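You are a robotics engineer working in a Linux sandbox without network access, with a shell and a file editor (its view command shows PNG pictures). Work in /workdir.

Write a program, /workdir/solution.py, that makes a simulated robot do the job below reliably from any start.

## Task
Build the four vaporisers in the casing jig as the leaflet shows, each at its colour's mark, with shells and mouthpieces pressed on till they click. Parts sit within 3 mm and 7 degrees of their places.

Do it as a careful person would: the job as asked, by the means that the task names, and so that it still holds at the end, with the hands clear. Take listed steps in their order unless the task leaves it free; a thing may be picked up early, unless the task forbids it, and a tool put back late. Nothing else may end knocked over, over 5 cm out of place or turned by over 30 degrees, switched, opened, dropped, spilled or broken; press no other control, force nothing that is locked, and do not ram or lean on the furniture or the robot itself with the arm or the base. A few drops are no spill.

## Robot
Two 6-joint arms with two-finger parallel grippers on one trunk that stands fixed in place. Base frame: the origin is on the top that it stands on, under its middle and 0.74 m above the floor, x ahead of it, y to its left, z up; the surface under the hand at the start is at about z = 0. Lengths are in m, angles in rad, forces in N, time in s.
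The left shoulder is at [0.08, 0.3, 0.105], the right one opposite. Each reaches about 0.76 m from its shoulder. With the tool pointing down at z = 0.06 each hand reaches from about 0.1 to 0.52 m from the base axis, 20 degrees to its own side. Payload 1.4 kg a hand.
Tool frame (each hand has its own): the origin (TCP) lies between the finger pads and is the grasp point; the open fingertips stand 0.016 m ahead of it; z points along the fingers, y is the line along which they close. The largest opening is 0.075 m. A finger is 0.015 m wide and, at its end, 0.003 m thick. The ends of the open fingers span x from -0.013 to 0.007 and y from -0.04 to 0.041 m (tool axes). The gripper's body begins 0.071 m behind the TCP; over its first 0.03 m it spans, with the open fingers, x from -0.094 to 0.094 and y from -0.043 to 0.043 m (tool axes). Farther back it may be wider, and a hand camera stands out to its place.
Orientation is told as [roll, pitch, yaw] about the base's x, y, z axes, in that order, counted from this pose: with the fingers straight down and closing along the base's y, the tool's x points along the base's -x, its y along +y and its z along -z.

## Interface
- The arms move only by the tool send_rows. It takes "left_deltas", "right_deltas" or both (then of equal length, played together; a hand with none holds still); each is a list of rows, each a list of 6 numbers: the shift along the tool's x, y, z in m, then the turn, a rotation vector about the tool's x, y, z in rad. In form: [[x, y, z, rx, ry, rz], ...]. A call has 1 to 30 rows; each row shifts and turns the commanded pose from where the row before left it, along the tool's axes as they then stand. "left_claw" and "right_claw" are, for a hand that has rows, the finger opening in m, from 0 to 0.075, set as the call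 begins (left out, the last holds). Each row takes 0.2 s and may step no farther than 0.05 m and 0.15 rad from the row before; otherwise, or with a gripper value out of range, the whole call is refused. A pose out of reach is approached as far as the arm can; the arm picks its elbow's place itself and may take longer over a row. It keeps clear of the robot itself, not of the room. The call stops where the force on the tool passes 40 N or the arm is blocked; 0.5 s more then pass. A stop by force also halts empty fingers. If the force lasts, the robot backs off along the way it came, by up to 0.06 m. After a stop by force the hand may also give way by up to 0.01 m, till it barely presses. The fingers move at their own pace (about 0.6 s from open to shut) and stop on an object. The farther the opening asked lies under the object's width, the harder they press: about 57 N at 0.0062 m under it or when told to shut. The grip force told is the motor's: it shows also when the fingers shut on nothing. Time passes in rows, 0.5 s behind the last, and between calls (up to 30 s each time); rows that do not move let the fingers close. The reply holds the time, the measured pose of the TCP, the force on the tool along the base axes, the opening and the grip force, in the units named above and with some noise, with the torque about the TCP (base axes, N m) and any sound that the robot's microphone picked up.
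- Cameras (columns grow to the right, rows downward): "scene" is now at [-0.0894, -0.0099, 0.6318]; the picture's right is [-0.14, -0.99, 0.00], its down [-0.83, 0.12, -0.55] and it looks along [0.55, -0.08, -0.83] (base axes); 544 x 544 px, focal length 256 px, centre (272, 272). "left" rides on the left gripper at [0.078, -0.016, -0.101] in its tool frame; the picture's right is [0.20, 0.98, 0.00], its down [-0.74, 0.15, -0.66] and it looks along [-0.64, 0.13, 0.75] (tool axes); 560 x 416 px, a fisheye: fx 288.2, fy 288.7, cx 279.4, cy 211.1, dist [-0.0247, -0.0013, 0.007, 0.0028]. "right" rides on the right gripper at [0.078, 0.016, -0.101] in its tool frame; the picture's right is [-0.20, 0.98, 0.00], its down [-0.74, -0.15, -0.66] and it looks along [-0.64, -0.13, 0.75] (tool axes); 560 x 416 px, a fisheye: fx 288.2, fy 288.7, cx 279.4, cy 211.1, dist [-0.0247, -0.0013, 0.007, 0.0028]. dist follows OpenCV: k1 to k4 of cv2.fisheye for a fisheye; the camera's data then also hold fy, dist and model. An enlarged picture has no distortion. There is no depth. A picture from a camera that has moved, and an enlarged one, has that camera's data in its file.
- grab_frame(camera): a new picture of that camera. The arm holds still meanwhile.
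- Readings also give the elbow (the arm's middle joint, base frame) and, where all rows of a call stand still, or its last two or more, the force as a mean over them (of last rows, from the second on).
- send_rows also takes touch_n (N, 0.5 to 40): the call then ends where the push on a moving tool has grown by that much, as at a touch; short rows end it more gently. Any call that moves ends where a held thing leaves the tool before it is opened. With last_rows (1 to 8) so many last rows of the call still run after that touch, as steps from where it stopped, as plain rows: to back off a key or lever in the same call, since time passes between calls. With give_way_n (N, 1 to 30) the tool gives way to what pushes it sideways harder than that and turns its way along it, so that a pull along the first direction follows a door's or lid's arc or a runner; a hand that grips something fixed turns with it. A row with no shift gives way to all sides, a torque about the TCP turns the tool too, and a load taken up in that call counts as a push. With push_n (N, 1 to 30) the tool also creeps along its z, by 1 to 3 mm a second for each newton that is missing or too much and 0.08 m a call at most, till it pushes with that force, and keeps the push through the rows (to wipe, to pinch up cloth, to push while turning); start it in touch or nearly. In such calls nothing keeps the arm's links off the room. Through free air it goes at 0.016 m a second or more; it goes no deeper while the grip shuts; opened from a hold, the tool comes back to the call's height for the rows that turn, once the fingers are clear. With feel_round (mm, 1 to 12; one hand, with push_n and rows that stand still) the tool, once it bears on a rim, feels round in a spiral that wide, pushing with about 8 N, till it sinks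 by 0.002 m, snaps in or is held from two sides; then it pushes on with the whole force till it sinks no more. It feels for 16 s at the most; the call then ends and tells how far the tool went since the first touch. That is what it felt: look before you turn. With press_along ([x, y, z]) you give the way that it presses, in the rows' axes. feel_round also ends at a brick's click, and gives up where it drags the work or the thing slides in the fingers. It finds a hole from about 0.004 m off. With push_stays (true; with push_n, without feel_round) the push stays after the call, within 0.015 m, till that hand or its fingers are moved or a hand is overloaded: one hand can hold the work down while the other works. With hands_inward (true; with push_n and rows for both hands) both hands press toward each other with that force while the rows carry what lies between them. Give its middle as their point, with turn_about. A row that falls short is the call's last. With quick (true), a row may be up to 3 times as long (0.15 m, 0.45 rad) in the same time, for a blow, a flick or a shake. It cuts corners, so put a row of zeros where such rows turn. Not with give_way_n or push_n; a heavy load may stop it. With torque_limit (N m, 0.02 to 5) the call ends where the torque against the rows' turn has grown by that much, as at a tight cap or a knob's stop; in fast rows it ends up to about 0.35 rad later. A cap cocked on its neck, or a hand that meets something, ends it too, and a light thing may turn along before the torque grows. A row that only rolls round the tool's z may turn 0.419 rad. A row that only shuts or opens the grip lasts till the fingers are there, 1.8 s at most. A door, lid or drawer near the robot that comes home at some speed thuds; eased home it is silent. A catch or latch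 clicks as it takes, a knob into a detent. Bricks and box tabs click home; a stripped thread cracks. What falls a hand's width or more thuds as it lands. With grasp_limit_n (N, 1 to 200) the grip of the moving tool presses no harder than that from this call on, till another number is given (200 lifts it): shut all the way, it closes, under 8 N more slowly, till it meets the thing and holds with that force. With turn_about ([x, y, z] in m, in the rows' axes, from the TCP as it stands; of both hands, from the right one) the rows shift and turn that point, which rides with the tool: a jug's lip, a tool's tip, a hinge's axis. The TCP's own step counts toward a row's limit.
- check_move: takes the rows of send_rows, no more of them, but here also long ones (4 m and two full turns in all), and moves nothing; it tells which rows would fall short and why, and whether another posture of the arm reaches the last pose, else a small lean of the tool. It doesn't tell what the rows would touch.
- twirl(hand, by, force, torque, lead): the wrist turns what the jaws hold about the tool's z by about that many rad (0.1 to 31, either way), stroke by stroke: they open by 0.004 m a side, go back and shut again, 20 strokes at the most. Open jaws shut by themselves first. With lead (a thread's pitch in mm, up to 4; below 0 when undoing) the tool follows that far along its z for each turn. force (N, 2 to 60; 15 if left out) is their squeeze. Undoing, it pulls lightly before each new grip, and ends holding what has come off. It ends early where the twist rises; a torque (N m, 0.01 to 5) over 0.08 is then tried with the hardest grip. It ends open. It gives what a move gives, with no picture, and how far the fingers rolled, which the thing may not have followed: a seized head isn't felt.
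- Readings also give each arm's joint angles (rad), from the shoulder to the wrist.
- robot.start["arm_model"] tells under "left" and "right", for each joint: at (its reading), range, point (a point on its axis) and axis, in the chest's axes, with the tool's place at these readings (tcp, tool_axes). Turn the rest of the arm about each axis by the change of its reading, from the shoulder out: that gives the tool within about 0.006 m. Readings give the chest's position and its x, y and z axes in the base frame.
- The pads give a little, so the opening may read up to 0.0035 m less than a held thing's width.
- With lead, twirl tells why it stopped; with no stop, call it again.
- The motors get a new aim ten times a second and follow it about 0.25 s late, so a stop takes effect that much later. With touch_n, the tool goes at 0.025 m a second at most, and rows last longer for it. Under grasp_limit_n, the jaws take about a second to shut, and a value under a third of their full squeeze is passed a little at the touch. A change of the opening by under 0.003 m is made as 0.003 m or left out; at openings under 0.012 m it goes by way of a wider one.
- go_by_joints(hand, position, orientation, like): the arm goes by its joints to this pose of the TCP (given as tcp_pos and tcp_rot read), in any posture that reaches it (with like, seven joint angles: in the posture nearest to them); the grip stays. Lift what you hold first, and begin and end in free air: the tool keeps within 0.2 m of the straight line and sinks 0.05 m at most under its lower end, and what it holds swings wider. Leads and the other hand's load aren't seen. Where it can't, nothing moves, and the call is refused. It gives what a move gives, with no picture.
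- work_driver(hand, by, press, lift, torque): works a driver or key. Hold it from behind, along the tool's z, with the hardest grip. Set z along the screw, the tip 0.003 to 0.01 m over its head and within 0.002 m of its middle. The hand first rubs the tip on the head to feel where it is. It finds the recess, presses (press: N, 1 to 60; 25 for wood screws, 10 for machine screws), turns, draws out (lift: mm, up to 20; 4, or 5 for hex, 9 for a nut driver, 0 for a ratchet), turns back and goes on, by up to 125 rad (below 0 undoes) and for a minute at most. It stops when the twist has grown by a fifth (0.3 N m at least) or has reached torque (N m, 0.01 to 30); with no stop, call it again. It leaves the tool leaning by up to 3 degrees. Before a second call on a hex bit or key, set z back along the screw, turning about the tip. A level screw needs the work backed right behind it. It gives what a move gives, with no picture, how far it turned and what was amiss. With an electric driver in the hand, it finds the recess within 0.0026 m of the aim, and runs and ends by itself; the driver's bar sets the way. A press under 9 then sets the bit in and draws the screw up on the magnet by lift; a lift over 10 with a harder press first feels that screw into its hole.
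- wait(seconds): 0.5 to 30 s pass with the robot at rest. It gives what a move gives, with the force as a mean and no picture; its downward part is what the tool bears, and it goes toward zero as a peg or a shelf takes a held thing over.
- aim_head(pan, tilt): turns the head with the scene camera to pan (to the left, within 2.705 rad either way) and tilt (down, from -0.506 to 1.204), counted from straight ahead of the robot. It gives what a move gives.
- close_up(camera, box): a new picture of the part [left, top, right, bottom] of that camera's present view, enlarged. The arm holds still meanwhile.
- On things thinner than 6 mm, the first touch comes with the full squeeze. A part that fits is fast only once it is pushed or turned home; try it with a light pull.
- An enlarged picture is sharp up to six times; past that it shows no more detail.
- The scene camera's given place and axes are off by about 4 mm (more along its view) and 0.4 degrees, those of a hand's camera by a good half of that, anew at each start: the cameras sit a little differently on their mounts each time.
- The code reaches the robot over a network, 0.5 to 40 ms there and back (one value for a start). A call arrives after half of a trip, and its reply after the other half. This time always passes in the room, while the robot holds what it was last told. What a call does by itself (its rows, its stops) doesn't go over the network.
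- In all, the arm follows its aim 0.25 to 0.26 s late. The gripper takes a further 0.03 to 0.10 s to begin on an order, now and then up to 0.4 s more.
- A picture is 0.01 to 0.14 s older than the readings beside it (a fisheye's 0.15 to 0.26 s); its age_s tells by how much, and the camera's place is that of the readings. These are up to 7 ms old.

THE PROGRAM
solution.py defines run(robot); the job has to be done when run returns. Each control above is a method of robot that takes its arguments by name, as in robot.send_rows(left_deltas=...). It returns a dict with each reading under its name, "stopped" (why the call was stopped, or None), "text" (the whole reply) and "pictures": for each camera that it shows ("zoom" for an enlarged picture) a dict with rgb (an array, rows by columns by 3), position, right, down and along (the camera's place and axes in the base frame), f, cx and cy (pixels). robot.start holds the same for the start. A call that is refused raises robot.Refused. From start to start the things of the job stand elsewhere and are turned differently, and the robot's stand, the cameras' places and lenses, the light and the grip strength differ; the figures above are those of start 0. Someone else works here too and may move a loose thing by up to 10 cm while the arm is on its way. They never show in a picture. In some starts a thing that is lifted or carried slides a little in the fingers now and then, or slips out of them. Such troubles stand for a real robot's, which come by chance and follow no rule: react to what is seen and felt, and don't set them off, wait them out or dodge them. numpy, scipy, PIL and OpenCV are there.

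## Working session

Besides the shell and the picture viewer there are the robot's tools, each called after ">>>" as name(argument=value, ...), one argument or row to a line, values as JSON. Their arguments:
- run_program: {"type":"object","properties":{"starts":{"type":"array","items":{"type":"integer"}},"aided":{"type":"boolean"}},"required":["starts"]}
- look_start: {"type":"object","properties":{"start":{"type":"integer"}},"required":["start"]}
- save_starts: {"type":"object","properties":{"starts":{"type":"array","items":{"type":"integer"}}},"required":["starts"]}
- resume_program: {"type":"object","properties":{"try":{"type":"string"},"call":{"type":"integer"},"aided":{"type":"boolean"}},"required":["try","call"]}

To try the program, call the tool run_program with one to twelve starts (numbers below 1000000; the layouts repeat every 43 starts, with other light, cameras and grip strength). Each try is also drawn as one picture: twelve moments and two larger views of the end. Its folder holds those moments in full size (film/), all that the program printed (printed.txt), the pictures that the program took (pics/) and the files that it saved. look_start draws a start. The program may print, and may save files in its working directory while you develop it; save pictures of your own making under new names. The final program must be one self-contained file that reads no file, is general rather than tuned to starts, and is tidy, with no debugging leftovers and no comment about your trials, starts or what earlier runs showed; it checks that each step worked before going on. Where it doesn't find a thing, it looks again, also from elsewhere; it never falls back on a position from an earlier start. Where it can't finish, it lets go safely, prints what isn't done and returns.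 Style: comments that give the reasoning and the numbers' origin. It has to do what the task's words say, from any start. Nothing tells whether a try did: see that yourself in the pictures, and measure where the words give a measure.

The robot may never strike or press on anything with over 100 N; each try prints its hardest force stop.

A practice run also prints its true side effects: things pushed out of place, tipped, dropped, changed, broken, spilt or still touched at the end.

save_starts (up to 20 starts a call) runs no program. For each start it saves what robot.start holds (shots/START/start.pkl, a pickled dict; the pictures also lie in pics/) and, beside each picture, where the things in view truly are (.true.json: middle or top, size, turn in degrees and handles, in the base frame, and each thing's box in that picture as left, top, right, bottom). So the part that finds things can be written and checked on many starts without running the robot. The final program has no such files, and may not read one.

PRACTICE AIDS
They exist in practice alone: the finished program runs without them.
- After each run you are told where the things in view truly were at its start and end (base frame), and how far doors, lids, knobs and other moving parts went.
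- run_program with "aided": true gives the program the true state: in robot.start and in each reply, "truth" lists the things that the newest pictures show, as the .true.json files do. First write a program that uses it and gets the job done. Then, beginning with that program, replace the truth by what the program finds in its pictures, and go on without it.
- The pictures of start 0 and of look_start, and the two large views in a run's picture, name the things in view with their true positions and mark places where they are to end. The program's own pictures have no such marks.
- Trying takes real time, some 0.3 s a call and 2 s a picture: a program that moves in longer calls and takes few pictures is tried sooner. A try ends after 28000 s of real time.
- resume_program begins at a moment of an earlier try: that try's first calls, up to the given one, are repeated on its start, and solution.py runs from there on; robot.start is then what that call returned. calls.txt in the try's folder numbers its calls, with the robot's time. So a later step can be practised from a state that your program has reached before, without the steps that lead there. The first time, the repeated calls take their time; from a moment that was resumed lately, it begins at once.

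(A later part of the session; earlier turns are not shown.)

```bash
cd /workdir; cat src/i_hands.py
```

```text
from h_bench import *  # DEV


# ---------------------------------------------------------------------------
# Handling: taking a part, setting it down, and building it in.
# ---------------------------------------------------------------------------
# Where a part that catches on an edge is tried next, in mm along and across the camera's
# view. Along it the pictures tell least.
PECKS = np.array([(0, 0), (0, 0), (1.2, 0), (-1.2, 0), (0, 0.9), (0, -0.9), (2.3, 0), (-2.3, 0),
                  (1.2, 1.2), (-1.2, -1.2), (1.2, -1.2), (-1.2, 1.2)]) * MM


class Hands(Bench):
    # -- Loose parts ------------------------------------------------------------

    def fit_loose(self, arm, part, margin):
        view = arm.look(apply(part.T, part.shape.corners), margin)
        T, others = part.T, self.near(part.middle, part)
        if not part.kind.symmetric:
            marks = [facing(view, part, arm.find(view, part.shape, way, part.doubt, others, trust=np.inf),
                            others + arm.screens()) for way in (T, T @ HALF_TURN)]
            dev.say("   facing %.2f %.2f" % tuple(marks))  # DEV
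            T = T @ HALF_TURN if marks[1] > marks[0] + 0.03 else T
        fit = arm.find(view, part.shape, T, part.doubt, others, trust=0.75)
        dev.fit(view, fit, part.name)  # DEV
        dev.say("   sharp %.2f surprise %.1f" % (fit.sharpness, fit.surprise), dev.six(gap(T, fit.world)))  # DEV
        return fit

    def sight(self, arm, part, margin=16 * MM):
        """Finds where this arm will meet a loose part. One that lies as was thought has a support
        of 0.75 or more; otherwise it is sought all round that place, in any pose."""
        believed = Thing(part.name, part.shape, part.T)
        fit = self.fit_loose(arm, part, margin)
        if fit.support < 0.75:
            view = arm.look(apply(part.T, part.shape.corners), 70 * MM)
            for askew in (False, True):
                part.lose(believed.middle)
                self.search(view, self.robot_screens() + arm.screens(), norm(believed.middle - view.C[:3, 3]), [part], askew)
                dev.scene(view, [part], self.parts)  # DEV
                if part.T is not None:
                    fit = max(fit, self.fit_loose(arm, part, margin), key=lambda f: f.sharpness)
                if fit.support > 0.75:
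                    break
        if fit.support < 0.6:
            self.misread.append(believed)
            part.lose(believed.middle)
            raise Trouble(f"the {part.name} is not where it was seen")
        part.T, part.doubt = fit.world, fit.doubt + spread(1, 0.5)

    # -- The part in the hand ---------------------------------------------------

    def feel_load(self, arm, view, others):
        """Measures how the held part sits in the fingers; True if that worked.

        It can slide down between them, and swing about the line that they close along. Each fit
        starts from the grip, since errors along the line of sight would add up from fit to fit.
        """
        M, back = inv(arm.mount), inv(view.C)
        others = [(t.shape, back @ t.T) for t in others] + [(arm.screens()[0].shape, M)]
        pinch, down = TIP / 2 * UP, np.r_[-arm.tool[2, :3] * [1, 0, 1], 0, 0, 0]

        def fit_from(T, shifts, turns, slide, slack):
            lever = np.eye(6)
            lever[:3, 3:] = -skew(T[:3, 3] - pinch)
            prior = lever @ spread(shifts, turns) @ lever.T + np.outer(down, down) * slide ** 2
            return Fit(view, arm.load, M @ T, turn6(M[:3, :3]) @ prior @ turn6(M[:3, :3]).T, others, slack)

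        fit = fit_from(arm.gripped, [1.2, 0.5, 1.2], [1, 2.5, 1], 1.5 * MM, 5 * MM)
        if fit.support < 0.75:
            swung = [shift(*pinch) @ pose(ry(a * DEG)) @ shift(*-pinch) @ arm.in_hand for a in (0, -15, 15, -35, 35)]
            loose = max((fit_from(T, [4, 0.7, 4], [2, 10, 2], 4 * MM, 12 * MM) for T in swung), key=lambda f: f.sharpness)
            dev.say("   tight %.2f %.2f loose %.2f %.2f" % (fit.support, fit.sharpness, loose.support, loose.sharpness))  # DEV
            if loose.support > 0.55 and loose.sharpness > fit.sharpness + 0.08:
                fit, arm.gripped = loose, arm.mount @ loose.T
        dev.say("   in hand", dev.six(gap(arm.gripped, arm.mount @ fit.T)), "step", dev.six(gap(arm.in_hand, arm.mount @ fit.T)))  # DEV
        view.load_fit = fit  # DEV
        if fit.support > 0.5:
            arm.in_hand = arm.mount @ fit.T
        return fit.support > 0.5

    def check_load(self, arm):
        view = arm.look(apply(arm.carried, arm.load.corners), 14 * MM)
        seen = self.feel_load(arm, view, self.near(arm.tool[:3, 3]))
        dev.fit(view, view.load_fit, "held")  # DEV
        return seen

    @staticmethod
    def shifted(move):
        """Whether the part has moved in the fingers by more than the move's clearances allow for."""
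        return not move.begun and not within(move.G, inv(move.arm.in_hand), TIP * UP, 4 * MM, 6)

    def take(self, move):
        """Grips and lifts a part; leaves it alone if it turns out to lie otherwise than was planned for."""
        arm, part, planned = move.arm, move.part, move.part.T
        self.go(arm, planned @ move.G @ shift(z=-BACK), move.opening)
        self.sight(arm, part)
        if not within(planned, part.T, part.shape.centre, 7 * MM, 9):
            return
        tool = part.T @ move.G
        blocked = arm.line(tool @ shift(z=-0.8 * BACK), tool @ shift(z=-2 * MM), step=8 * MM) or norm(arm.force) > 9
        if not blocked:
            arm.settle(tool, 0.7 * MM)
            pinched = inv(arm.tool) @ part.T @ shift(z=move.height)
            dev.say("   closing", dev.six(gap(inv(move.G), inv(arm.tool) @ part.T)), arm.force)  # DEV
            arm.stay(opening=0.0, grasp_limit_n=part.kind.squeeze)
        width = arm.read("gripper_width")
        dev.say("   width %.1f of %.1f" % (width / MM, move.width / MM), arm.read("grasp_force"), arm.force)  # DEV
        if blocked or not move.width / 2 < width < move.width + 3 * MM:
            arm.stay(opening=move.opening)
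            arm.line(arm.tool @ shift(z=-BACK), step=8 * MM, rest=1)
            part.doubt = part.doubt + spread(2, 2)
            raise Trouble(f"the fingers missed the {part.name}")
        # The jaws have centred the part and squared it up between them.
        meant = inv(move.G) @ shift(z=move.height)
        arm.gripped = arm.in_hand = nudge(meant, gap(meant, pinched) * [1, 0, 1, 0, 1, 0]) @ shift(z=-move.height)
        arm.held, arm.load = part, part.shape
        if part.kind is SEAL:  # the whole of it gives, by as much as its boss does
            scale = 1 + ((width + 0.4 * MM) / move.width - 1) * np.abs(move.G[:3, 1])
            arm.load = Shape([piece.scaled(scale) for piece in part.shape.pieces], spacing=1.5 * MM)
        if not move.begun:
            arm.line(shift(z=LIFT) @ arm.tool, step=8 * MM, rest=1)
            if not self.check_load(arm):
                raise Trouble(f"the {part.name} does not sit in the fingers as it should")

    @staticmethod
    def let_go(move):
        arm = move.arm
        move.part.T, arm.held = arm.carried, None
        arm.stay(opening=move.release)
        if arm.read("gripper_width") < move.release - 2 * MM:  # a finger bears on something and would drag it along
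            arm.stay(opening=move.width + 2 * MM)
        arm.line(arm.tool @ shift(z=-BACK), step=8 * MM, rest=1)

    def set_down(self, move):
        """Lowers the held part till it touches, lets it go, and sees how it has come to rest."""
        arm, part = move.arm, move.part
        self.go(arm, shift(z=LIFT) @ move.target @ inv(arm.in_hand))
        height = 3 * MM if self.check_load(arm) else LIFT
        if self.shifted(move):
            return
        dev.checkpoint("over place " + part.name, self)  # DEV
        over = shift(z=height) @ move.target @ inv(arm.in_hand)
        arm.line(over, step=8 * MM)
        arm.settle(over, 1.5 * MM)
        arm.sink(arm.tool, np.arange(2 * MM, height + 12 * MM, 1.5 * MM), 2.5)
        arm.ease()
        self.let_go(move)
        part.T, part.doubt, part.clicked = move.rest, spread([2.5, 2.5, 0.7], [1, 1, 4]), False
        self.sight(arm, part, 25 * MM)

    def abandon(self, arm):
        """The last resort: lowers the held part onto whatever is under it, and opens the hand."""
        part = arm.held
        low = min(apply(arm.carried, arm.load.corners)[:, 2].min(), arm.tool[2, 3])
        arm.line(shift(z=-low - 5 * MM) @ arm.tool, step=5 * MM, touch_n=8)
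        arm.held = None
        part.lose(arm.carried[:3, 3])
        arm.stay(opening=arm.read("gripper_width") + 12 * MM)
        arm.line(shift(z=LIFT) @ arm.tool @ shift(z=-BACK), step=8 * MM, rest=1)

    # -- Parts in the jig -------------------------------------------------------

    def view_nest(self, arm, nest, points):
        """A picture with the jig in it, which tells where the camera truly is. Returns it with the
        move from true poses to the poses that this arm has to go to for them."""
        view = arm.look(np.vstack([points, nest.T[:3, 3]]), 42 * MM)
        fit = arm.find(view, JIG, self.jig.T, np.zeros((6, 6)), self.things(self.jig))
        view.jig_fit = fit  # DEV
        dev.say("   jig", dev.six(gap(self.jig.T, fit.world)), "sd", dev.six(np.sqrt(np.diag(fit.doubt))))  # DEV
        local = fit.world @ inv(self.jig.T) if fit.support > 0.5 else np.eye(4)
        view.C = inv(local) @ view.C
        view.screens = [Thing(t.name, t.shape, inv(local) @ t.T) for t in arm.screens()]
        return view, local

    def measure(self, view, nest, part, T, doubt, slack=4 * MM):
        """Fits a part that stands in a nest; doubt is in its own axes."""
        inside = nest.parts[2] if part.kind is SEAL else None
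        others = [Thing(t.name, open_shell(t.paint), t.T) if t is inside else t for t in self.near(T[:3, 3], part)]
        R = turn6(T[:3, :3])
        fit = locate(view, part.shape, T, R @ doubt @ R.T + spread(0.25, 0.15), others + view.screens, slack)
        fit.mark = facing(view, part, fit, others + view.screens) if part.kind is CORE else 0.0
        return fit

    def seated(self, view, nest, part):
        """Whether a part sits in its place in the nest; if so, notes just how."""
        kind, seat = part.kind, nest.seats(part.kind)[0]
        doubt = spread([1.2, 1.2, 1], [2, 2, 2.5] if kind is CORE else [0.7, 0.7, 2.5])
        fit = self.measure(view, nest, part, seat, doubt)
        dev.fit(view, [view.jig_fit, fit], "built")  # DEV
        dev.say("   built", dev.own(seat, fit.world), "mark %.2f" % fit.mark, dev.truth(part.name))  # DEV
        if kind is SEAL and dev.CFG.get("TRUST_SEAL"):  # DEV
            part.T, part.doubt = seat, doubt  # DEV
            return True  # DEV
        if fit.support < 0.5 or not within(seat, fit.world, part.shape.centre, 3.5 * MM, 6):
            return False
        if kind is CORE and self.measure(view, nest, part, seat @ HALF_TURN, doubt).mark > fit.mark + 0.1:
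            return False
        part.T = shift(z=seat[2, 3] - fit.world[2, 3]) @ fit.world
        part.doubt = spread([0.5, 0.5, 0.8], [0.8, 0.8, 0.8] if kind is CORE else [0.3, 0.3, 0.8])
        return True

    def aim(self, move, nest, lips):
        """Looks at the held part and at what it goes onto. For each of the lips, returns the pose
        that this arm has to bring it down towards for it to pass."""
        arm, kind = move.arm, move.part.kind
        view, local = self.view_nest(arm, nest, apply(arm.carried, arm.load.corners))
        if not self.feel_load(arm, view, self.near(nest.T[:3, 3])):
            raise Trouble(f"the {move.part.name} does not sit in the fingers as it should")
        fits = [view.jig_fit, view.load_fit]  # DEV
        goals = {}
        for lip in lips:
            edge = nest.T @ shift(z=lip)
            # A shell goes over the core, which may lean, and only then onto the cap.
            base = next((part for part in nest.parts[2::-1] if kind is not SHELL or lip > 0.02 or part.kind is CAP), None)
            if base:
                fit = self.measure(view, nest, base, base.T, base.doubt)
                fits.append(fit)  # DEV
                dev.say("   base", dev.six(gap(base.T, fit.world)))  # DEV
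                if fit.count > 80 and fit.support < 0.3 and not move.begun:
                    dev.fit(view, fits, "aim")  # DEV
                    raise Trouble(f"the {base.name} is no longer in its place")
                edge = (fit.world if fit.support > 0.55 else base.T) @ shift(z=kind.level + lip - base.kind.level)
            goals[lip] = local @ shift(z=edge[2, 3] - lip - nest.T[2, 3]) @ nest.under(edge, move.target)
        dev.fit(view, fits, "aim")  # DEV
        return goals

    def depths(self, move, lip):
        """The steps down from 2 mm over a lip: short ones past it, then on till the part must have met
        its seat. Fingers that open inside the shell wedge in it, so with a seal they stay over its rim."""
        kind, end = move.part.kind, -4.5 * MM
        if lip != kind.lips[-1]:
            end = lip - 5.5 * MM
        elif kind is SEAL:
            fingers = placed(inv(move.arm.in_hand), hand_balls(move.release, 1))
            end = max(lip + MM - (fingers[:, 2] - fingers[:, 3]).min(), -MM)
        steps, total = np.r_[3, 4.5, 6, 8:30:2] * MM, lip + 2 * MM - end
        return [*steps[steps < total - 0.7 * MM], total]

    @staticmethod
    def press(arm, point):
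        """Presses harder and harder till it clicks; True if it has. Such fits take up to 30 N."""
        for _ in range(14):
            if "snap" in arm.sounds or arm.force[2] > 34 or arm.bear(point, 4):
                break
            dev.say("      press", dev.six(gap(pose(arm.carried[:3, :3], point), arm.carried)), arm.force.round(1), arm.sounds)  # DEV
        return "snap" in arm.sounds

    def pass_lip(self, move, nest, goals, lips):
        """Brings the held part down past the first of its lips; past the last, on till it is home."""
        arm, kind = move.arm, move.part.kind
        lip, last, presses = lips[0], len(lips) == 1, 0
        for tried, peck in enumerate(PECKS):
            height = gap(goals[lip], arm.carried)[2]
            if tried == 0 and height < lip - 2 * MM:  # it was gripped where it already stood
                met = not last or arm.sink(arm.tool, np.arange(2 * MM, max(height, 0) + 5 * MM, 2 * MM))
            else:
                if height < lip - 2 * MM:
                    arm.line(shift(z=lip - height) @ arm.tool, step=4 * MM)
                guard = dict(touch_n=12) if height > lip + 30 * MM else {}
                if arm.line(shift(z=lip + 4 * MM) @ goals[lip] @ inv(arm.in_hand), step=5 * MM, rest=1, **guard):
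                    break
                if tried < 2 or tried % 2 == 0:
                    goals.update(self.aim(move, nest, lips))
                along = unit((goals[lip] - arm.camera())[:3, 3] * [1, 1, 0])
                offset = peck[0] * along + peck[1] * np.cross(UP, along) + (lip + 2 * MM) * UP
                over = shift(*offset) @ goals[lip] @ inv(arm.in_hand)
                arm.line(over)
                arm.settle(over)
                dev.say("   peck", tried, dev.own(goals[lip], arm.carried), arm.force)  # DEV
                met = arm.sink(over, self.depths(move, lip))
            height = gap(goals[lip], arm.carried)[2]
            dev.say("   lowered", met, "lip %.1f" % (lip / MM), dev.own(goals[lip], arm.carried), arm.force)  # DEV
            # Heights are seen to about 2 mm.
            if not met or height < min(lip - 2.3 * MM, 5 * MM if last else np.inf):
                if not (last and kind.clicks) or self.press(arm, goals[lip][:3, 3]):
                    return
                presses += 1
            arm.ease()
            if presses == 2:
                break
        raise Trouble(f"the {move.part.name} does not go home")

    def build_in(self, move, nest):
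        """Puts the held part in its place, lets it go and checks it."""
        arm, part, kind = move.arm, move.part, move.part.kind
        if not move.begun:
            self.go(arm, shift(z=kind.rise + HOVER) @ move.target @ inv(arm.in_hand))
        dev.checkpoint("hover " + part.name, self)  # DEV
        try:
            goals = self.aim(move, nest, kind.lips)
            if self.shifted(move):
                return
            arm.sounds = []
            for k in range(len(kind.lips)):
                self.pass_lip(move, nest, goals, kind.lips[k:])
        except Trouble:
            nest.doubtful = True
            if arm.held:
                arm.ease()
                arm.line(shift(z=kind.rise + HOVER - gap(move.target, arm.carried)[2]) @ arm.tool, step=6 * MM, rest=1)
            raise
        part.clicked = kind.clicks
        arm.ease()
        dev.versus(arm, "in")  # DEV
        self.let_go(move)
        view, _ = self.view_nest(arm, nest, apply(move.target, part.shape.corners))
        if not self.seated(view, nest, part):
            nest.doubtful = True
            part.lose()
            raise Trouble(f"the {part.name} is not seen in its place")
        nest.parts.append(part)
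        dev.checkpoint("built " + part.name, self)  # DEV

    def inspect(self, nest):
        """Finds out with a hand's camera what truly stands in a nest. A part is taken to have left
        its place only if two views say so."""
        kind = nest.kind or MOUTHPIECE
        corners = apply(nest.seats(kind)[0], next(iter(kind.shapes.values())).corners)
        points = np.vstack([corners[::len(corners) // 30], apply(self.jig.T, JIG.points[::40])])
        others = [t for t in self.things(self.jig) if t not in nest.parts]
        for last in (False, True):
            arm = self.go_and_see(corners.mean(0), (0.17, 0.22), points, self.rng.random(len(points)), others)
            if arm is None:
                raise Trouble("no hand can look at the jig")
            view, _ = self.view_nest(arm, nest, corners)
            part = next((p for p in self.missing() if nest.takes(p)), None)
            if part and self.on_its_way(view, nest, part):
                break
            if not nest.parts or self.seated(view, nest, nest.parts[-1]):
                if part is None or last:
                    break
            elif last:
                nest.parts.pop().lose()
                while nest.parts and not self.seated(view, nest, nest.parts[-1]):
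                    nest.parts.pop().lose()
        nest.doubtful = False

    def on_its_way(self, view, nest, part):
        """Seeks a missing part in its seat and on the way down to it; True if it is there."""
        kind = part.kind
        if self.seated(view, nest, part):
            if part.clicked or not kind.clicks:
                nest.parts.append(part)
            return True
        heights = np.arange(3 * MM, kind.lips[0] + 4 * MM, (3 + 3 * (kind is SHELL)) * MM)
        ways = [pose(rx(a * DEG)) @ turn for a in ((0,) if kind is SHELL else (0, 15, -15))
                for turn in [np.eye(4), HALF_TURN][:2 - kind.symmetric]]
        fits = [self.measure(view, nest, part, nest.seats(kind)[0] @ shift(z=height) @ way, spread(2.5, 6), 5 * MM)
                for height in heights for way in ways]
        fit = max(fits, key=lambda f: f.sharpness + f.mark)
        dev.fit(view, fit, "on its way")  # DEV
        dev.say("   at", dev.own(nest.seats(kind)[0], fit.world))  # DEV
        if fit.support > 0.7:
            part.T, part.doubt, part.clicked = fit.world, spread(1.5, 2), False
        return fit.support > 0.7
```

```bash
cd /workdir; cat src/a_geom.py src/b_shape.py src/c_parts.py
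```

```text
import functools
import itertools

import cv2
import numpy as np
from scipy.spatial import ConvexHull
from scipy.spatial.transform import Rotation
import devlog as dev  # DEV

# ---------------------------------------------------------------------------
# Geometry. Poses are 4x4 matrices; lengths in m, angles in rad.
# ---------------------------------------------------------------------------
MM = 0.001
DEG = np.pi / 180
UP = np.array([0.0, 0.0, 1.0])
DOWN = np.diag([-1.0, 1.0, -1.0])  # the tool's axes at roll = pitch = yaw = 0


def norm(v):
    return float(np.sqrt(np.dot(v, v)))


def unit(v):
    return v / (np.linalg.norm(v, axis=-1, keepdims=True) + 1e-12)


def wrap(angle, period=2 * np.pi):
    return (angle + period / 2) % period - period / 2


def skew(v):
    return np.array([[0, -v[2], v[1]], [v[2], 0, -v[0]], [-v[1], v[0], 0]])


def rot(v):
    """Rotation matrix of a rotation vector."""
    return cv2.Rodrigues(np.array(v, float))[0]


def rotvec(R):
    return Rotation.from_matrix(R).as_rotvec()


def rx(a):
    c, s = np.cos(a), np.sin(a)
    return np.array([[1, 0, 0], [0, c, -s], [0, s, c]])


def ry(a):
    c, s = np.cos(a), np.sin(a)
    return np.array([[c, 0, s], [0, 1, 0], [-s, 0, c]])


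def rz(a):
    c, s = np.cos(a), np.sin(a)
    return np.array([[c, -s, 0], [s, c, 0], [0, 0, 1]])


def pose(R=None, p=(0, 0, 0)):
    T = np.eye(4)
    if R is not None:
        T[:3, :3] = R
    T[:3, 3] = p
    return T


HALF_TURN = pose(rz(np.pi))


def shift(x=0.0, y=0.0, z=0.0):
    return pose(None, (x, y, z))


def inv(T):
    return pose(T[:3, :3].T, -T[:3, :3].T @ T[:3, 3])


def apply(T, P):
    return np.asarray(P) @ T[:3, :3].T + T[:3, 3]


def nudge(T, d):
    """T shifted by d[:3] and turned about its own origin by d[3:], both in the outer axes."""
    return pose(rot(d[3:]) @ T[:3, :3], T[:3, 3] + d[:3])


def gap(A, B):
    """The nudge that takes pose A to pose B."""
    return np.r_[B[:3, 3] - A[:3, 3], rotvec(B[:3, :3] @ A[:3, :3].T)]


def within(A, B, point, distance, degrees):
    """Whether two poses of a thing agree, at a point of it."""
    d = gap(A @ shift(*point), B @ shift(*point))
    return norm(d[:3]) < distance and norm(d[3:]) < degrees * DEG


def turn6(R):
    """R as it acts on a nudge."""
    return np.kron(np.eye(2), R)


def spread(shifts, turns, R=None):
    """Covariance of a nudge from its deviations in mm and degrees, along the axes R."""
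    S = np.diag(np.r_[np.ones(3) * shifts * MM, np.ones(3) * turns * DEG] ** 2)
    return S if R is None else turn6(R) @ S @ turn6(R).T


def ramp(x, lo, hi):
    return np.clip((x - lo) / (hi - lo), 0, 1)
from a_geom import *  # DEV


# ---------------------------------------------------------------------------
# Shapes: every thing is a union of painted convex pieces.
# ---------------------------------------------------------------------------
BENCH, RED, YELLOW, BLUE, PURPLE, WHITE, BLACK, MIXED, LIGHT = range(9)
COLOURS = {RED: "red", YELLOW: "yellow", BLUE: "blue", PURPLE: "purple"}


def ring(z, length, width, radius=0.0, x=0.0, y=0.0):
    """Corner points (m) of a rounded rectangle given in mm."""
    arc = np.linspace(0, np.pi / 2, 7 if radius > 4.5 else 4 if radius > 0 else 1)
    points = []
    for k, (sx, sy) in enumerate(((1, 1), (-1, 1), (-1, -1), (1, -1))):
        for a in arc + k * np.pi / 2:
            points.append((x + sx * (length / 2 - radius) + radius * np.cos(a),
                           y + sy * (width / 2 - radius) + radius * np.sin(a), z))
    return np.array(points) * MM


def along_edges(A, B, spacing):
    """Evenly spaced points on the segments A-B, with the index of each one's segment."""
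    counts = np.maximum(1, np.round(np.linalg.norm(B - A, axis=1) / spacing)).astype(int)
    index = np.repeat(np.arange(len(A)), counts)
    part = np.concatenate([(np.arange(n) + 0.5) / n for n in counts])[:, None]
    return A[index] + part * (B - A)[index], index


class Piece:
    """The convex hull of some points. A rough piece fills space, but its edges are not sought."""

    def __init__(self, paint, *points, dark=False, rough=False):
        self.paint, self.dark, self.rough = paint, dark, rough
        hull = ConvexHull(np.vstack(points))
        self.corners = hull.points[hull.vertices]
        self.middle, self.span = self.corners.mean(0), (self.corners[:, 2].min(), self.corners[:, 2].max())
        self.planes = np.unique(hull.equations.round(6), axis=0)
        normals = hull.equations[:, :3]
        edges = [(*np.delete(hull.simplices[i], k), i, j)
                 for i, row in enumerate(hull.neighbors) for k, j in enumerate(row)
                 if i < j and normals[i] @ normals[j] < 0.9995]
        a, b, i, j = np.array(edges).T
        self.edges = hull.points[a], hull.points[b], normals[i], normals[j]

    def scaled(self, scale):
        piece = Piece(self.paint, self.corners * scale, dark=self.dark, rough=self.rough)
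        a, b, n1, n2 = self.edges
        piece.edges = a * scale, b * scale, unit(n1 / scale), unit(n2 / scale)
        return piece


class Shape:
    """Pieces, and points on their edges that a picture can be searched for."""

    def __init__(self, pieces, spacing=2 * MM):
        self.pieces = pieces
        self.corners = np.vstack([p.corners for p in pieces])
        self.low, self.high = self.corners.min(0), self.corners.max(0)
        self.centre = (self.low + self.high) / 2
        self.radius = np.linalg.norm(self.corners - self.centre, axis=1).max()
        A, B, n1, n2 = (np.vstack(column) for column in zip(*(p.edges for p in pieces)))
        self.points, i = along_edges(A, B, spacing)
        self.tangents, self.n1, self.n2 = unit(B - A)[i], n1[i], n2[i]
        self.crease = np.abs((self.n1 * self.n2).sum(1) - 0.9) > 0.0999
        self.exact = np.repeat([not p.rough for p in pieces], [len(p.edges[0]) for p in pieces])[i]
        self.planes = np.vstack([p.planes for p in pieces])
        self.first = np.cumsum([0] + [len(p.planes) for p in pieces[:-1]])
        self.paints = np.array([p.paint for p in pieces])

    def hit(self, T, rays):
        """Depth and piece where rays from the origin first meet the shape at pose T."""
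        eye = inv(T)[:3, 3]
        slope = (rays @ T[:3, :3] @ self.planes[:, :3].T).astype(np.float32)
        height = (self.planes[:, :3] @ eye + self.planes[:, 3]).astype(np.float32)
        t = -height / np.where(np.abs(slope) < 1e-9, np.float32(1e-9), slope)
        enter = np.maximum.reduceat(np.where(slope < 0, t, -np.inf), self.first, axis=1)
        leave = np.minimum.reduceat(np.where(slope >= 0, t, np.inf), self.first, axis=1)
        enter[(enter > leave) | (enter < 0)] = np.inf
        nearest = enter.argmin(1)
        return enter[np.arange(len(rays)), nearest], nearest

    def distance(self, P):
        """Signed distance of points from the shape; a little too small beside corners."""
        heights = P @ self.planes[:, :3].T + self.planes[:, 3]
        return np.maximum.reduceat(heights, self.first, axis=1).min(1)


def block(paint, z0, z1, *outline, rough=False, **place):
    return Piece(paint, ring(z0, *outline, **place), ring(z1, *outline, **place), rough=rough)


def filler(z0, z1, *outline, **place):
    return block(MIXED, z0, z1, *outline, rough=True, **place)


def hollow(paint, z, *outline, facing=1, deep=0.0):
    """The mouth of a hollow in a face at height z: a dark film, with its edge `deep` down a chamfer."""
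    piece = Piece(paint, ring(z - 0.03, *outline), ring(z + 0.03, *outline), dark=True)
    edge = ring(z - facing * deep, *outline)
    normal = np.tile(facing * UP, (len(edge), 1))
    piece.edges = edge, np.roll(edge, 1, 0), normal, normal
    return piece
from b_shape import *  # DEV

# ---------------------------------------------------------------------------
# The things of the job. Sizes are in mm, measured from their outlines in enlarged pictures.
# A part's origin is the middle of its underside as built, z up, x along its length.
# ---------------------------------------------------------------------------
BODY = (38, 24, 9)  # length, width and corner radius of cap, shell and mouthpiece
BORE = (33.9, 19.8, 7)  # the shell's inside
SPIGOT = (33.6, 19.5, 6.7)  # what cap and mouthpiece push into the shell


def inset(outline, by):
    return tuple(size - k * by for size, k in zip(outline, (2, 2, 1)))


def cap_shape(paint):
    return Shape([Piece(paint, ring(0, *inset(BODY, 0.7)), ring(0.6, *BODY), ring(9.9, *BODY)),
                  Piece(paint, ring(9.9, *SPIGOT), ring(15.9, *SPIGOT), ring(17.4, *inset(SPIGOT, 1))),
                  hollow(paint, 17.4, 29, 14, 1.8, deep=1.4)])


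def shell_shape(paint):
    return Shape([block(paint, 0, 61.9, *BODY), block(WHITE, 61.9, 67.1, *BODY), block(paint, 67.1, 73.2, *BODY),
                  hollow(paint, 73.2, *BORE, deep=0.8), hollow(paint, 0, *BORE, facing=-1, deep=0.8)])


@functools.lru_cache
def open_shell(paint):
    """The shell as a tube, through whose mouth the seal can be seen."""
    rings = [ring(z, *outline)[np.arange(28) % 7 % 2 == 0] for z in (0, 73.2) for outline in (BODY, BORE)]
    return Shape([Piece(paint, *(r[[k - 1, k]] for r in rings), rough=True) for k in range(16)], spacing=1)


def mouthpiece_shape(paint):
    root, tip = (23.6, 11.1, 5), (22.8, 10.5, 5)
    return Shape([Piece(paint, ring(0, *inset(SPIGOT, 1.1)), ring(1.1, *SPIGOT), ring(5, *SPIGOT)),
                  Piece(paint, ring(5, *BODY), ring(12.7, *BODY), ring(19.3, *root)),
                  Piece(paint, ring(19.3, *root), ring(30.1, *tip), ring(31.5, *inset(tip, 1.4))),
                  hollow(paint, 0, 26, 13, 4, facing=-1), hollow(BLACK, 31.5, 8.1, 2.8, 1.3)])


def core_shape(_):
    """Battery towards -x, circuit board towards +x, pad and pin on top. The cell between
    battery and pad mirrors whatever is near, so it has no paint."""
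    pad, battery = (31.5, 18.4, 8), (21.3, 13.1, 1.6)
    return Shape([Piece(WHITE, ring(38, *pad), ring(69.6, *pad), ring(70.5, *inset(pad, 0.9))),
                  Piece(BLUE, ring(3.4, *inset(battery, 1), x=-1.7), ring(4.4, *battery, x=-1.7),
                        ring(20.5, *battery, x=-1.7), ring(21.5, *inset(battery, 1), x=-1.7)),
                  filler(21.5, 38, 21.8, 13, 6, x=-1.1), block(BLACK, 0, 38, 1, 12.1, x=12.2),
                  block(WHITE, 70.5, 80, 2.3, 2.3, 1.1), hollow(WHITE, 70.5, 9.2, 9.2, 4.5)])


def seal_shape(_):
    boss = (16, 9.6, 2.9)
    return Shape([block(WHITE, 0, 2.9, 32.2, 18.4, 6.8),
                  Piece(WHITE, ring(2.9, *boss), ring(13.1, *boss), ring(13.6, *inset(boss, 0.5))),
                  hollow(BLACK, 13.6, 3.4, 3.4, 1.65)], spacing=1.5 * MM)


PITCH = 62  # from nest to nest
PLATE = 6  # the jig's top
NEST = 5.9  # a nest's rim over the plate


def jig_shape():
    """x runs from the red to the purple nest, y away from the marks; z = 0 is the bench.
    The plate's sides mirror the mat, so only its top has edges."""
    pieces = [block(WHITE, PLATE - 0.1, PLATE, 263.2, 71.5, y=-6.05), filler(0, PLATE - 0.1, 263.2, 71.5, y=-6.05)]
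    for k, colour in enumerate(COLOURS):
        x = (k - 1.5) * PITCH
        pieces += [block(BLACK, PLATE, PLATE + NEST, 52.1, 38.05, 4.3, x=x),
                   filler(PLATE + NEST, PLATE + NEST + 0.05, 41, 27, 10, x=x),
                   block(colour, PLATE - 0.1, PLATE + 0.05, 36, 12.9, x=x, y=-30.5)]
    return Shape(pieces, spacing=3 * MM)


JIG = jig_shape()

# Sections through a finger: z, x from, x to, inner and outer face counted from the opening.
FINGER = [(16, -7.2, 5.5, -0.1, 2.8), (-11.1, -30.9, 5.2, 0.85, 7.9), (-46, -62.3, 4.9, 3.0, 22.8),
          (-56, -94, 4.9, 3.5, 26), (-75, -94, 4.9, 3.5, 26)]


def fingers_shape(opening):
    """The gripper as its own camera sees it, in the tool's frame."""
    pieces = [filler(-100, -71, 112, 90, x=-38)]
    for side in (1, -1):
        cuts = [np.array([(x, side * (opening / MM / 2 + y), z) for x in (x0, x1) for y in (y0, y1)]) * MM
                for z, x0, x1, y0, y1 in FINGER]
        pieces += [Piece(BLACK, *cuts[:2]), Piece(BLACK, *cuts[1:3]), Piece(MIXED, *cuts[2:], rough=True)]
    shape = Shape(pieces); shape.opening = float(opening); return shape  # DEV
    return Shape(pieces)


RACK = Shape([block(BLACK, 0, 4, 244, 40)]
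             + [block(BLACK, 4, 20, 42, 28, 3, x=(k - 1.5) * PITCH) for k in range(4)], spacing=3 * MM)
LEAFLET = Shape([Piece(WHITE, ring(0, 424, 190, y=95), ring(258, 424, 4, y=152))], spacing=6 * MM)
LID_HANDLE = block(BLUE, 90, 111.3, 15.3, 55.2, 4)
LID = Shape([LID_HANDLE, filler(0, 92, 118, 200)], spacing=6 * MM)
POLE_FOOT = Shape([block(MIXED, 0, 45, 110, 110, 54)], spacing=1)
ARM_FOOT = Shape([block(MIXED, 0, 135, 72, 72, 30, x=4)], spacing=1)
UPPER_ARM = Shape([block(MIXED, 10, 300, 80, 80, 15)], spacing=1)
ARM_PLATE = Shape([block(BLACK, 0, 3, 72, 204)], spacing=1)


class Kind:
    """A kind of part; heights are in mm, angles in degrees.

    level: the height of its underside over the jig's plate when it is built in.
    rise: how far over that it clears what it goes onto; lips: the heights at which it can catch on an edge.
    rests: the ways it may be found, as (turn from upright, how usual).
    lies: those in which it may be laid down, as (turn, cost); tips_back: tilts from which it falls upright.
    lean: the most that the tool may lean to build it in; lever: how far beside it the wrist may then be.
    drop: it may be let fall from so far over its place. squeeze: the grip, in N.
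    """

    def __init__(self, name, build, level, rise, lips, rests, lies, tips_back=(), lean=31, lever=30, drop=0,
                 squeeze=200, clicks=False):
        self.name, self.level, self.rise, self.lips = name, level * MM, rise * MM, np.array(lips) * MM
        self.coloured, self.symmetric = build not in (core_shape, seal_shape), build is not core_shape
        self.shapes = {paint: build(paint) for paint in (COLOURS if self.coloured else [WHITE])}
        self.centre = next(iter(self.shapes.values())).centre
        self.rests = [(np.eye(3), 1.0)] + rests
        # (turn at rest, tilt at which it is let go, cost)
        self.ways_down = [(np.eye(3), 0.0, 0.3 * (not self.symmetric))] + [(R, 0.0, cost) for R, cost in lies] \
            + [(np.eye(3), sign * tilt * DEG, tilt / 20) for tilt in tips_back for sign in (1, -1)]
        self.lean, self.lever, self.drop = lean * DEG, lever * MM, drop * MM
        self.squeeze, self.clicks = squeeze, clicks


def sides(turn, degrees, weight):
    return [(turn(sign * degrees * DEG), weight) for sign in (1, -1)]


CAP = Kind("end cap", cap_shape, 0, NEST, [NEST], [(rx(np.pi), 0.5), (rx(90 * DEG), 0.4)],
           sides(rx, 90, 2), tips_back=(15, 30), lean=50, lever=150, drop=4.5)
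CORE = Kind("core", core_shape, 3, 14.4, [14.4], sides(rx, 86, 1) + sides(rx, 69, 0.9) + sides(ry, 86, 0.8)
            + sides(ry, 67, 0.9), sides(rx, 86, 0), lean=60, lever=100)
SHELL = Kind("shell", shell_shape, 10, 73, [63.5, 7.4], [(rx(90 * DEG), 1), (ry(90 * DEG), 0.5), (rx(np.pi), 0.6)],
             sides(rx, 90, 0), clicks=True)
SEAL = Kind("top seal", seal_shape, 73.5, 9.7, [9.7], [(rx(np.pi), 0.4), (rx(110 * DEG), 0.5)],
            sides(rx, 110, 2), tips_back=(15, 30), lever=150, drop=4.5, squeeze=10)
MOUTHPIECE = Kind("mouthpiece", mouthpiece_shape, 78.2, 8.9, [5], [(rx(111 * DEG), 1), (rx(np.pi), 0.4)],
                  sides(rx, 111, 0), tips_back=(12, 24), clicks=True)
STEPS = (CAP, CORE, SHELL, SEAL, MOUTHPIECE)  # the leaflet's order


class Thing:
    """Something on the bench, at pose T."""

    def __init__(self, name, shape, T):
        self.name, self.shape, self.T = name, shape, T

    @property
    def middle(self):
        return apply(self.T, self.shape.centre)


class Part(Thing):
    """A part of the job. T is None while it is not known where it is."""

    def __init__(self, kind, colour):
        self.kind, self.paint = kind, colour if kind.coloured else WHITE
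        super().__init__(f"{COLOURS[colour]} {kind.name}" if kind.coloured else kind.name, kind.shapes[self.paint], None)
        self.doubt = None  # the covariance of T
        self.last_seen = None  # where it was when it was lost
        self.failed = []  # the (arm, grip) pairs that went wrong
        self.clicked = False

    def lose(self, where=None):
        self.last_seen, self.T = self.middle if where is None else where, None


def new_parts():
    return [Part(kind, colour) for kind in STEPS for colour in COLOURS]
```

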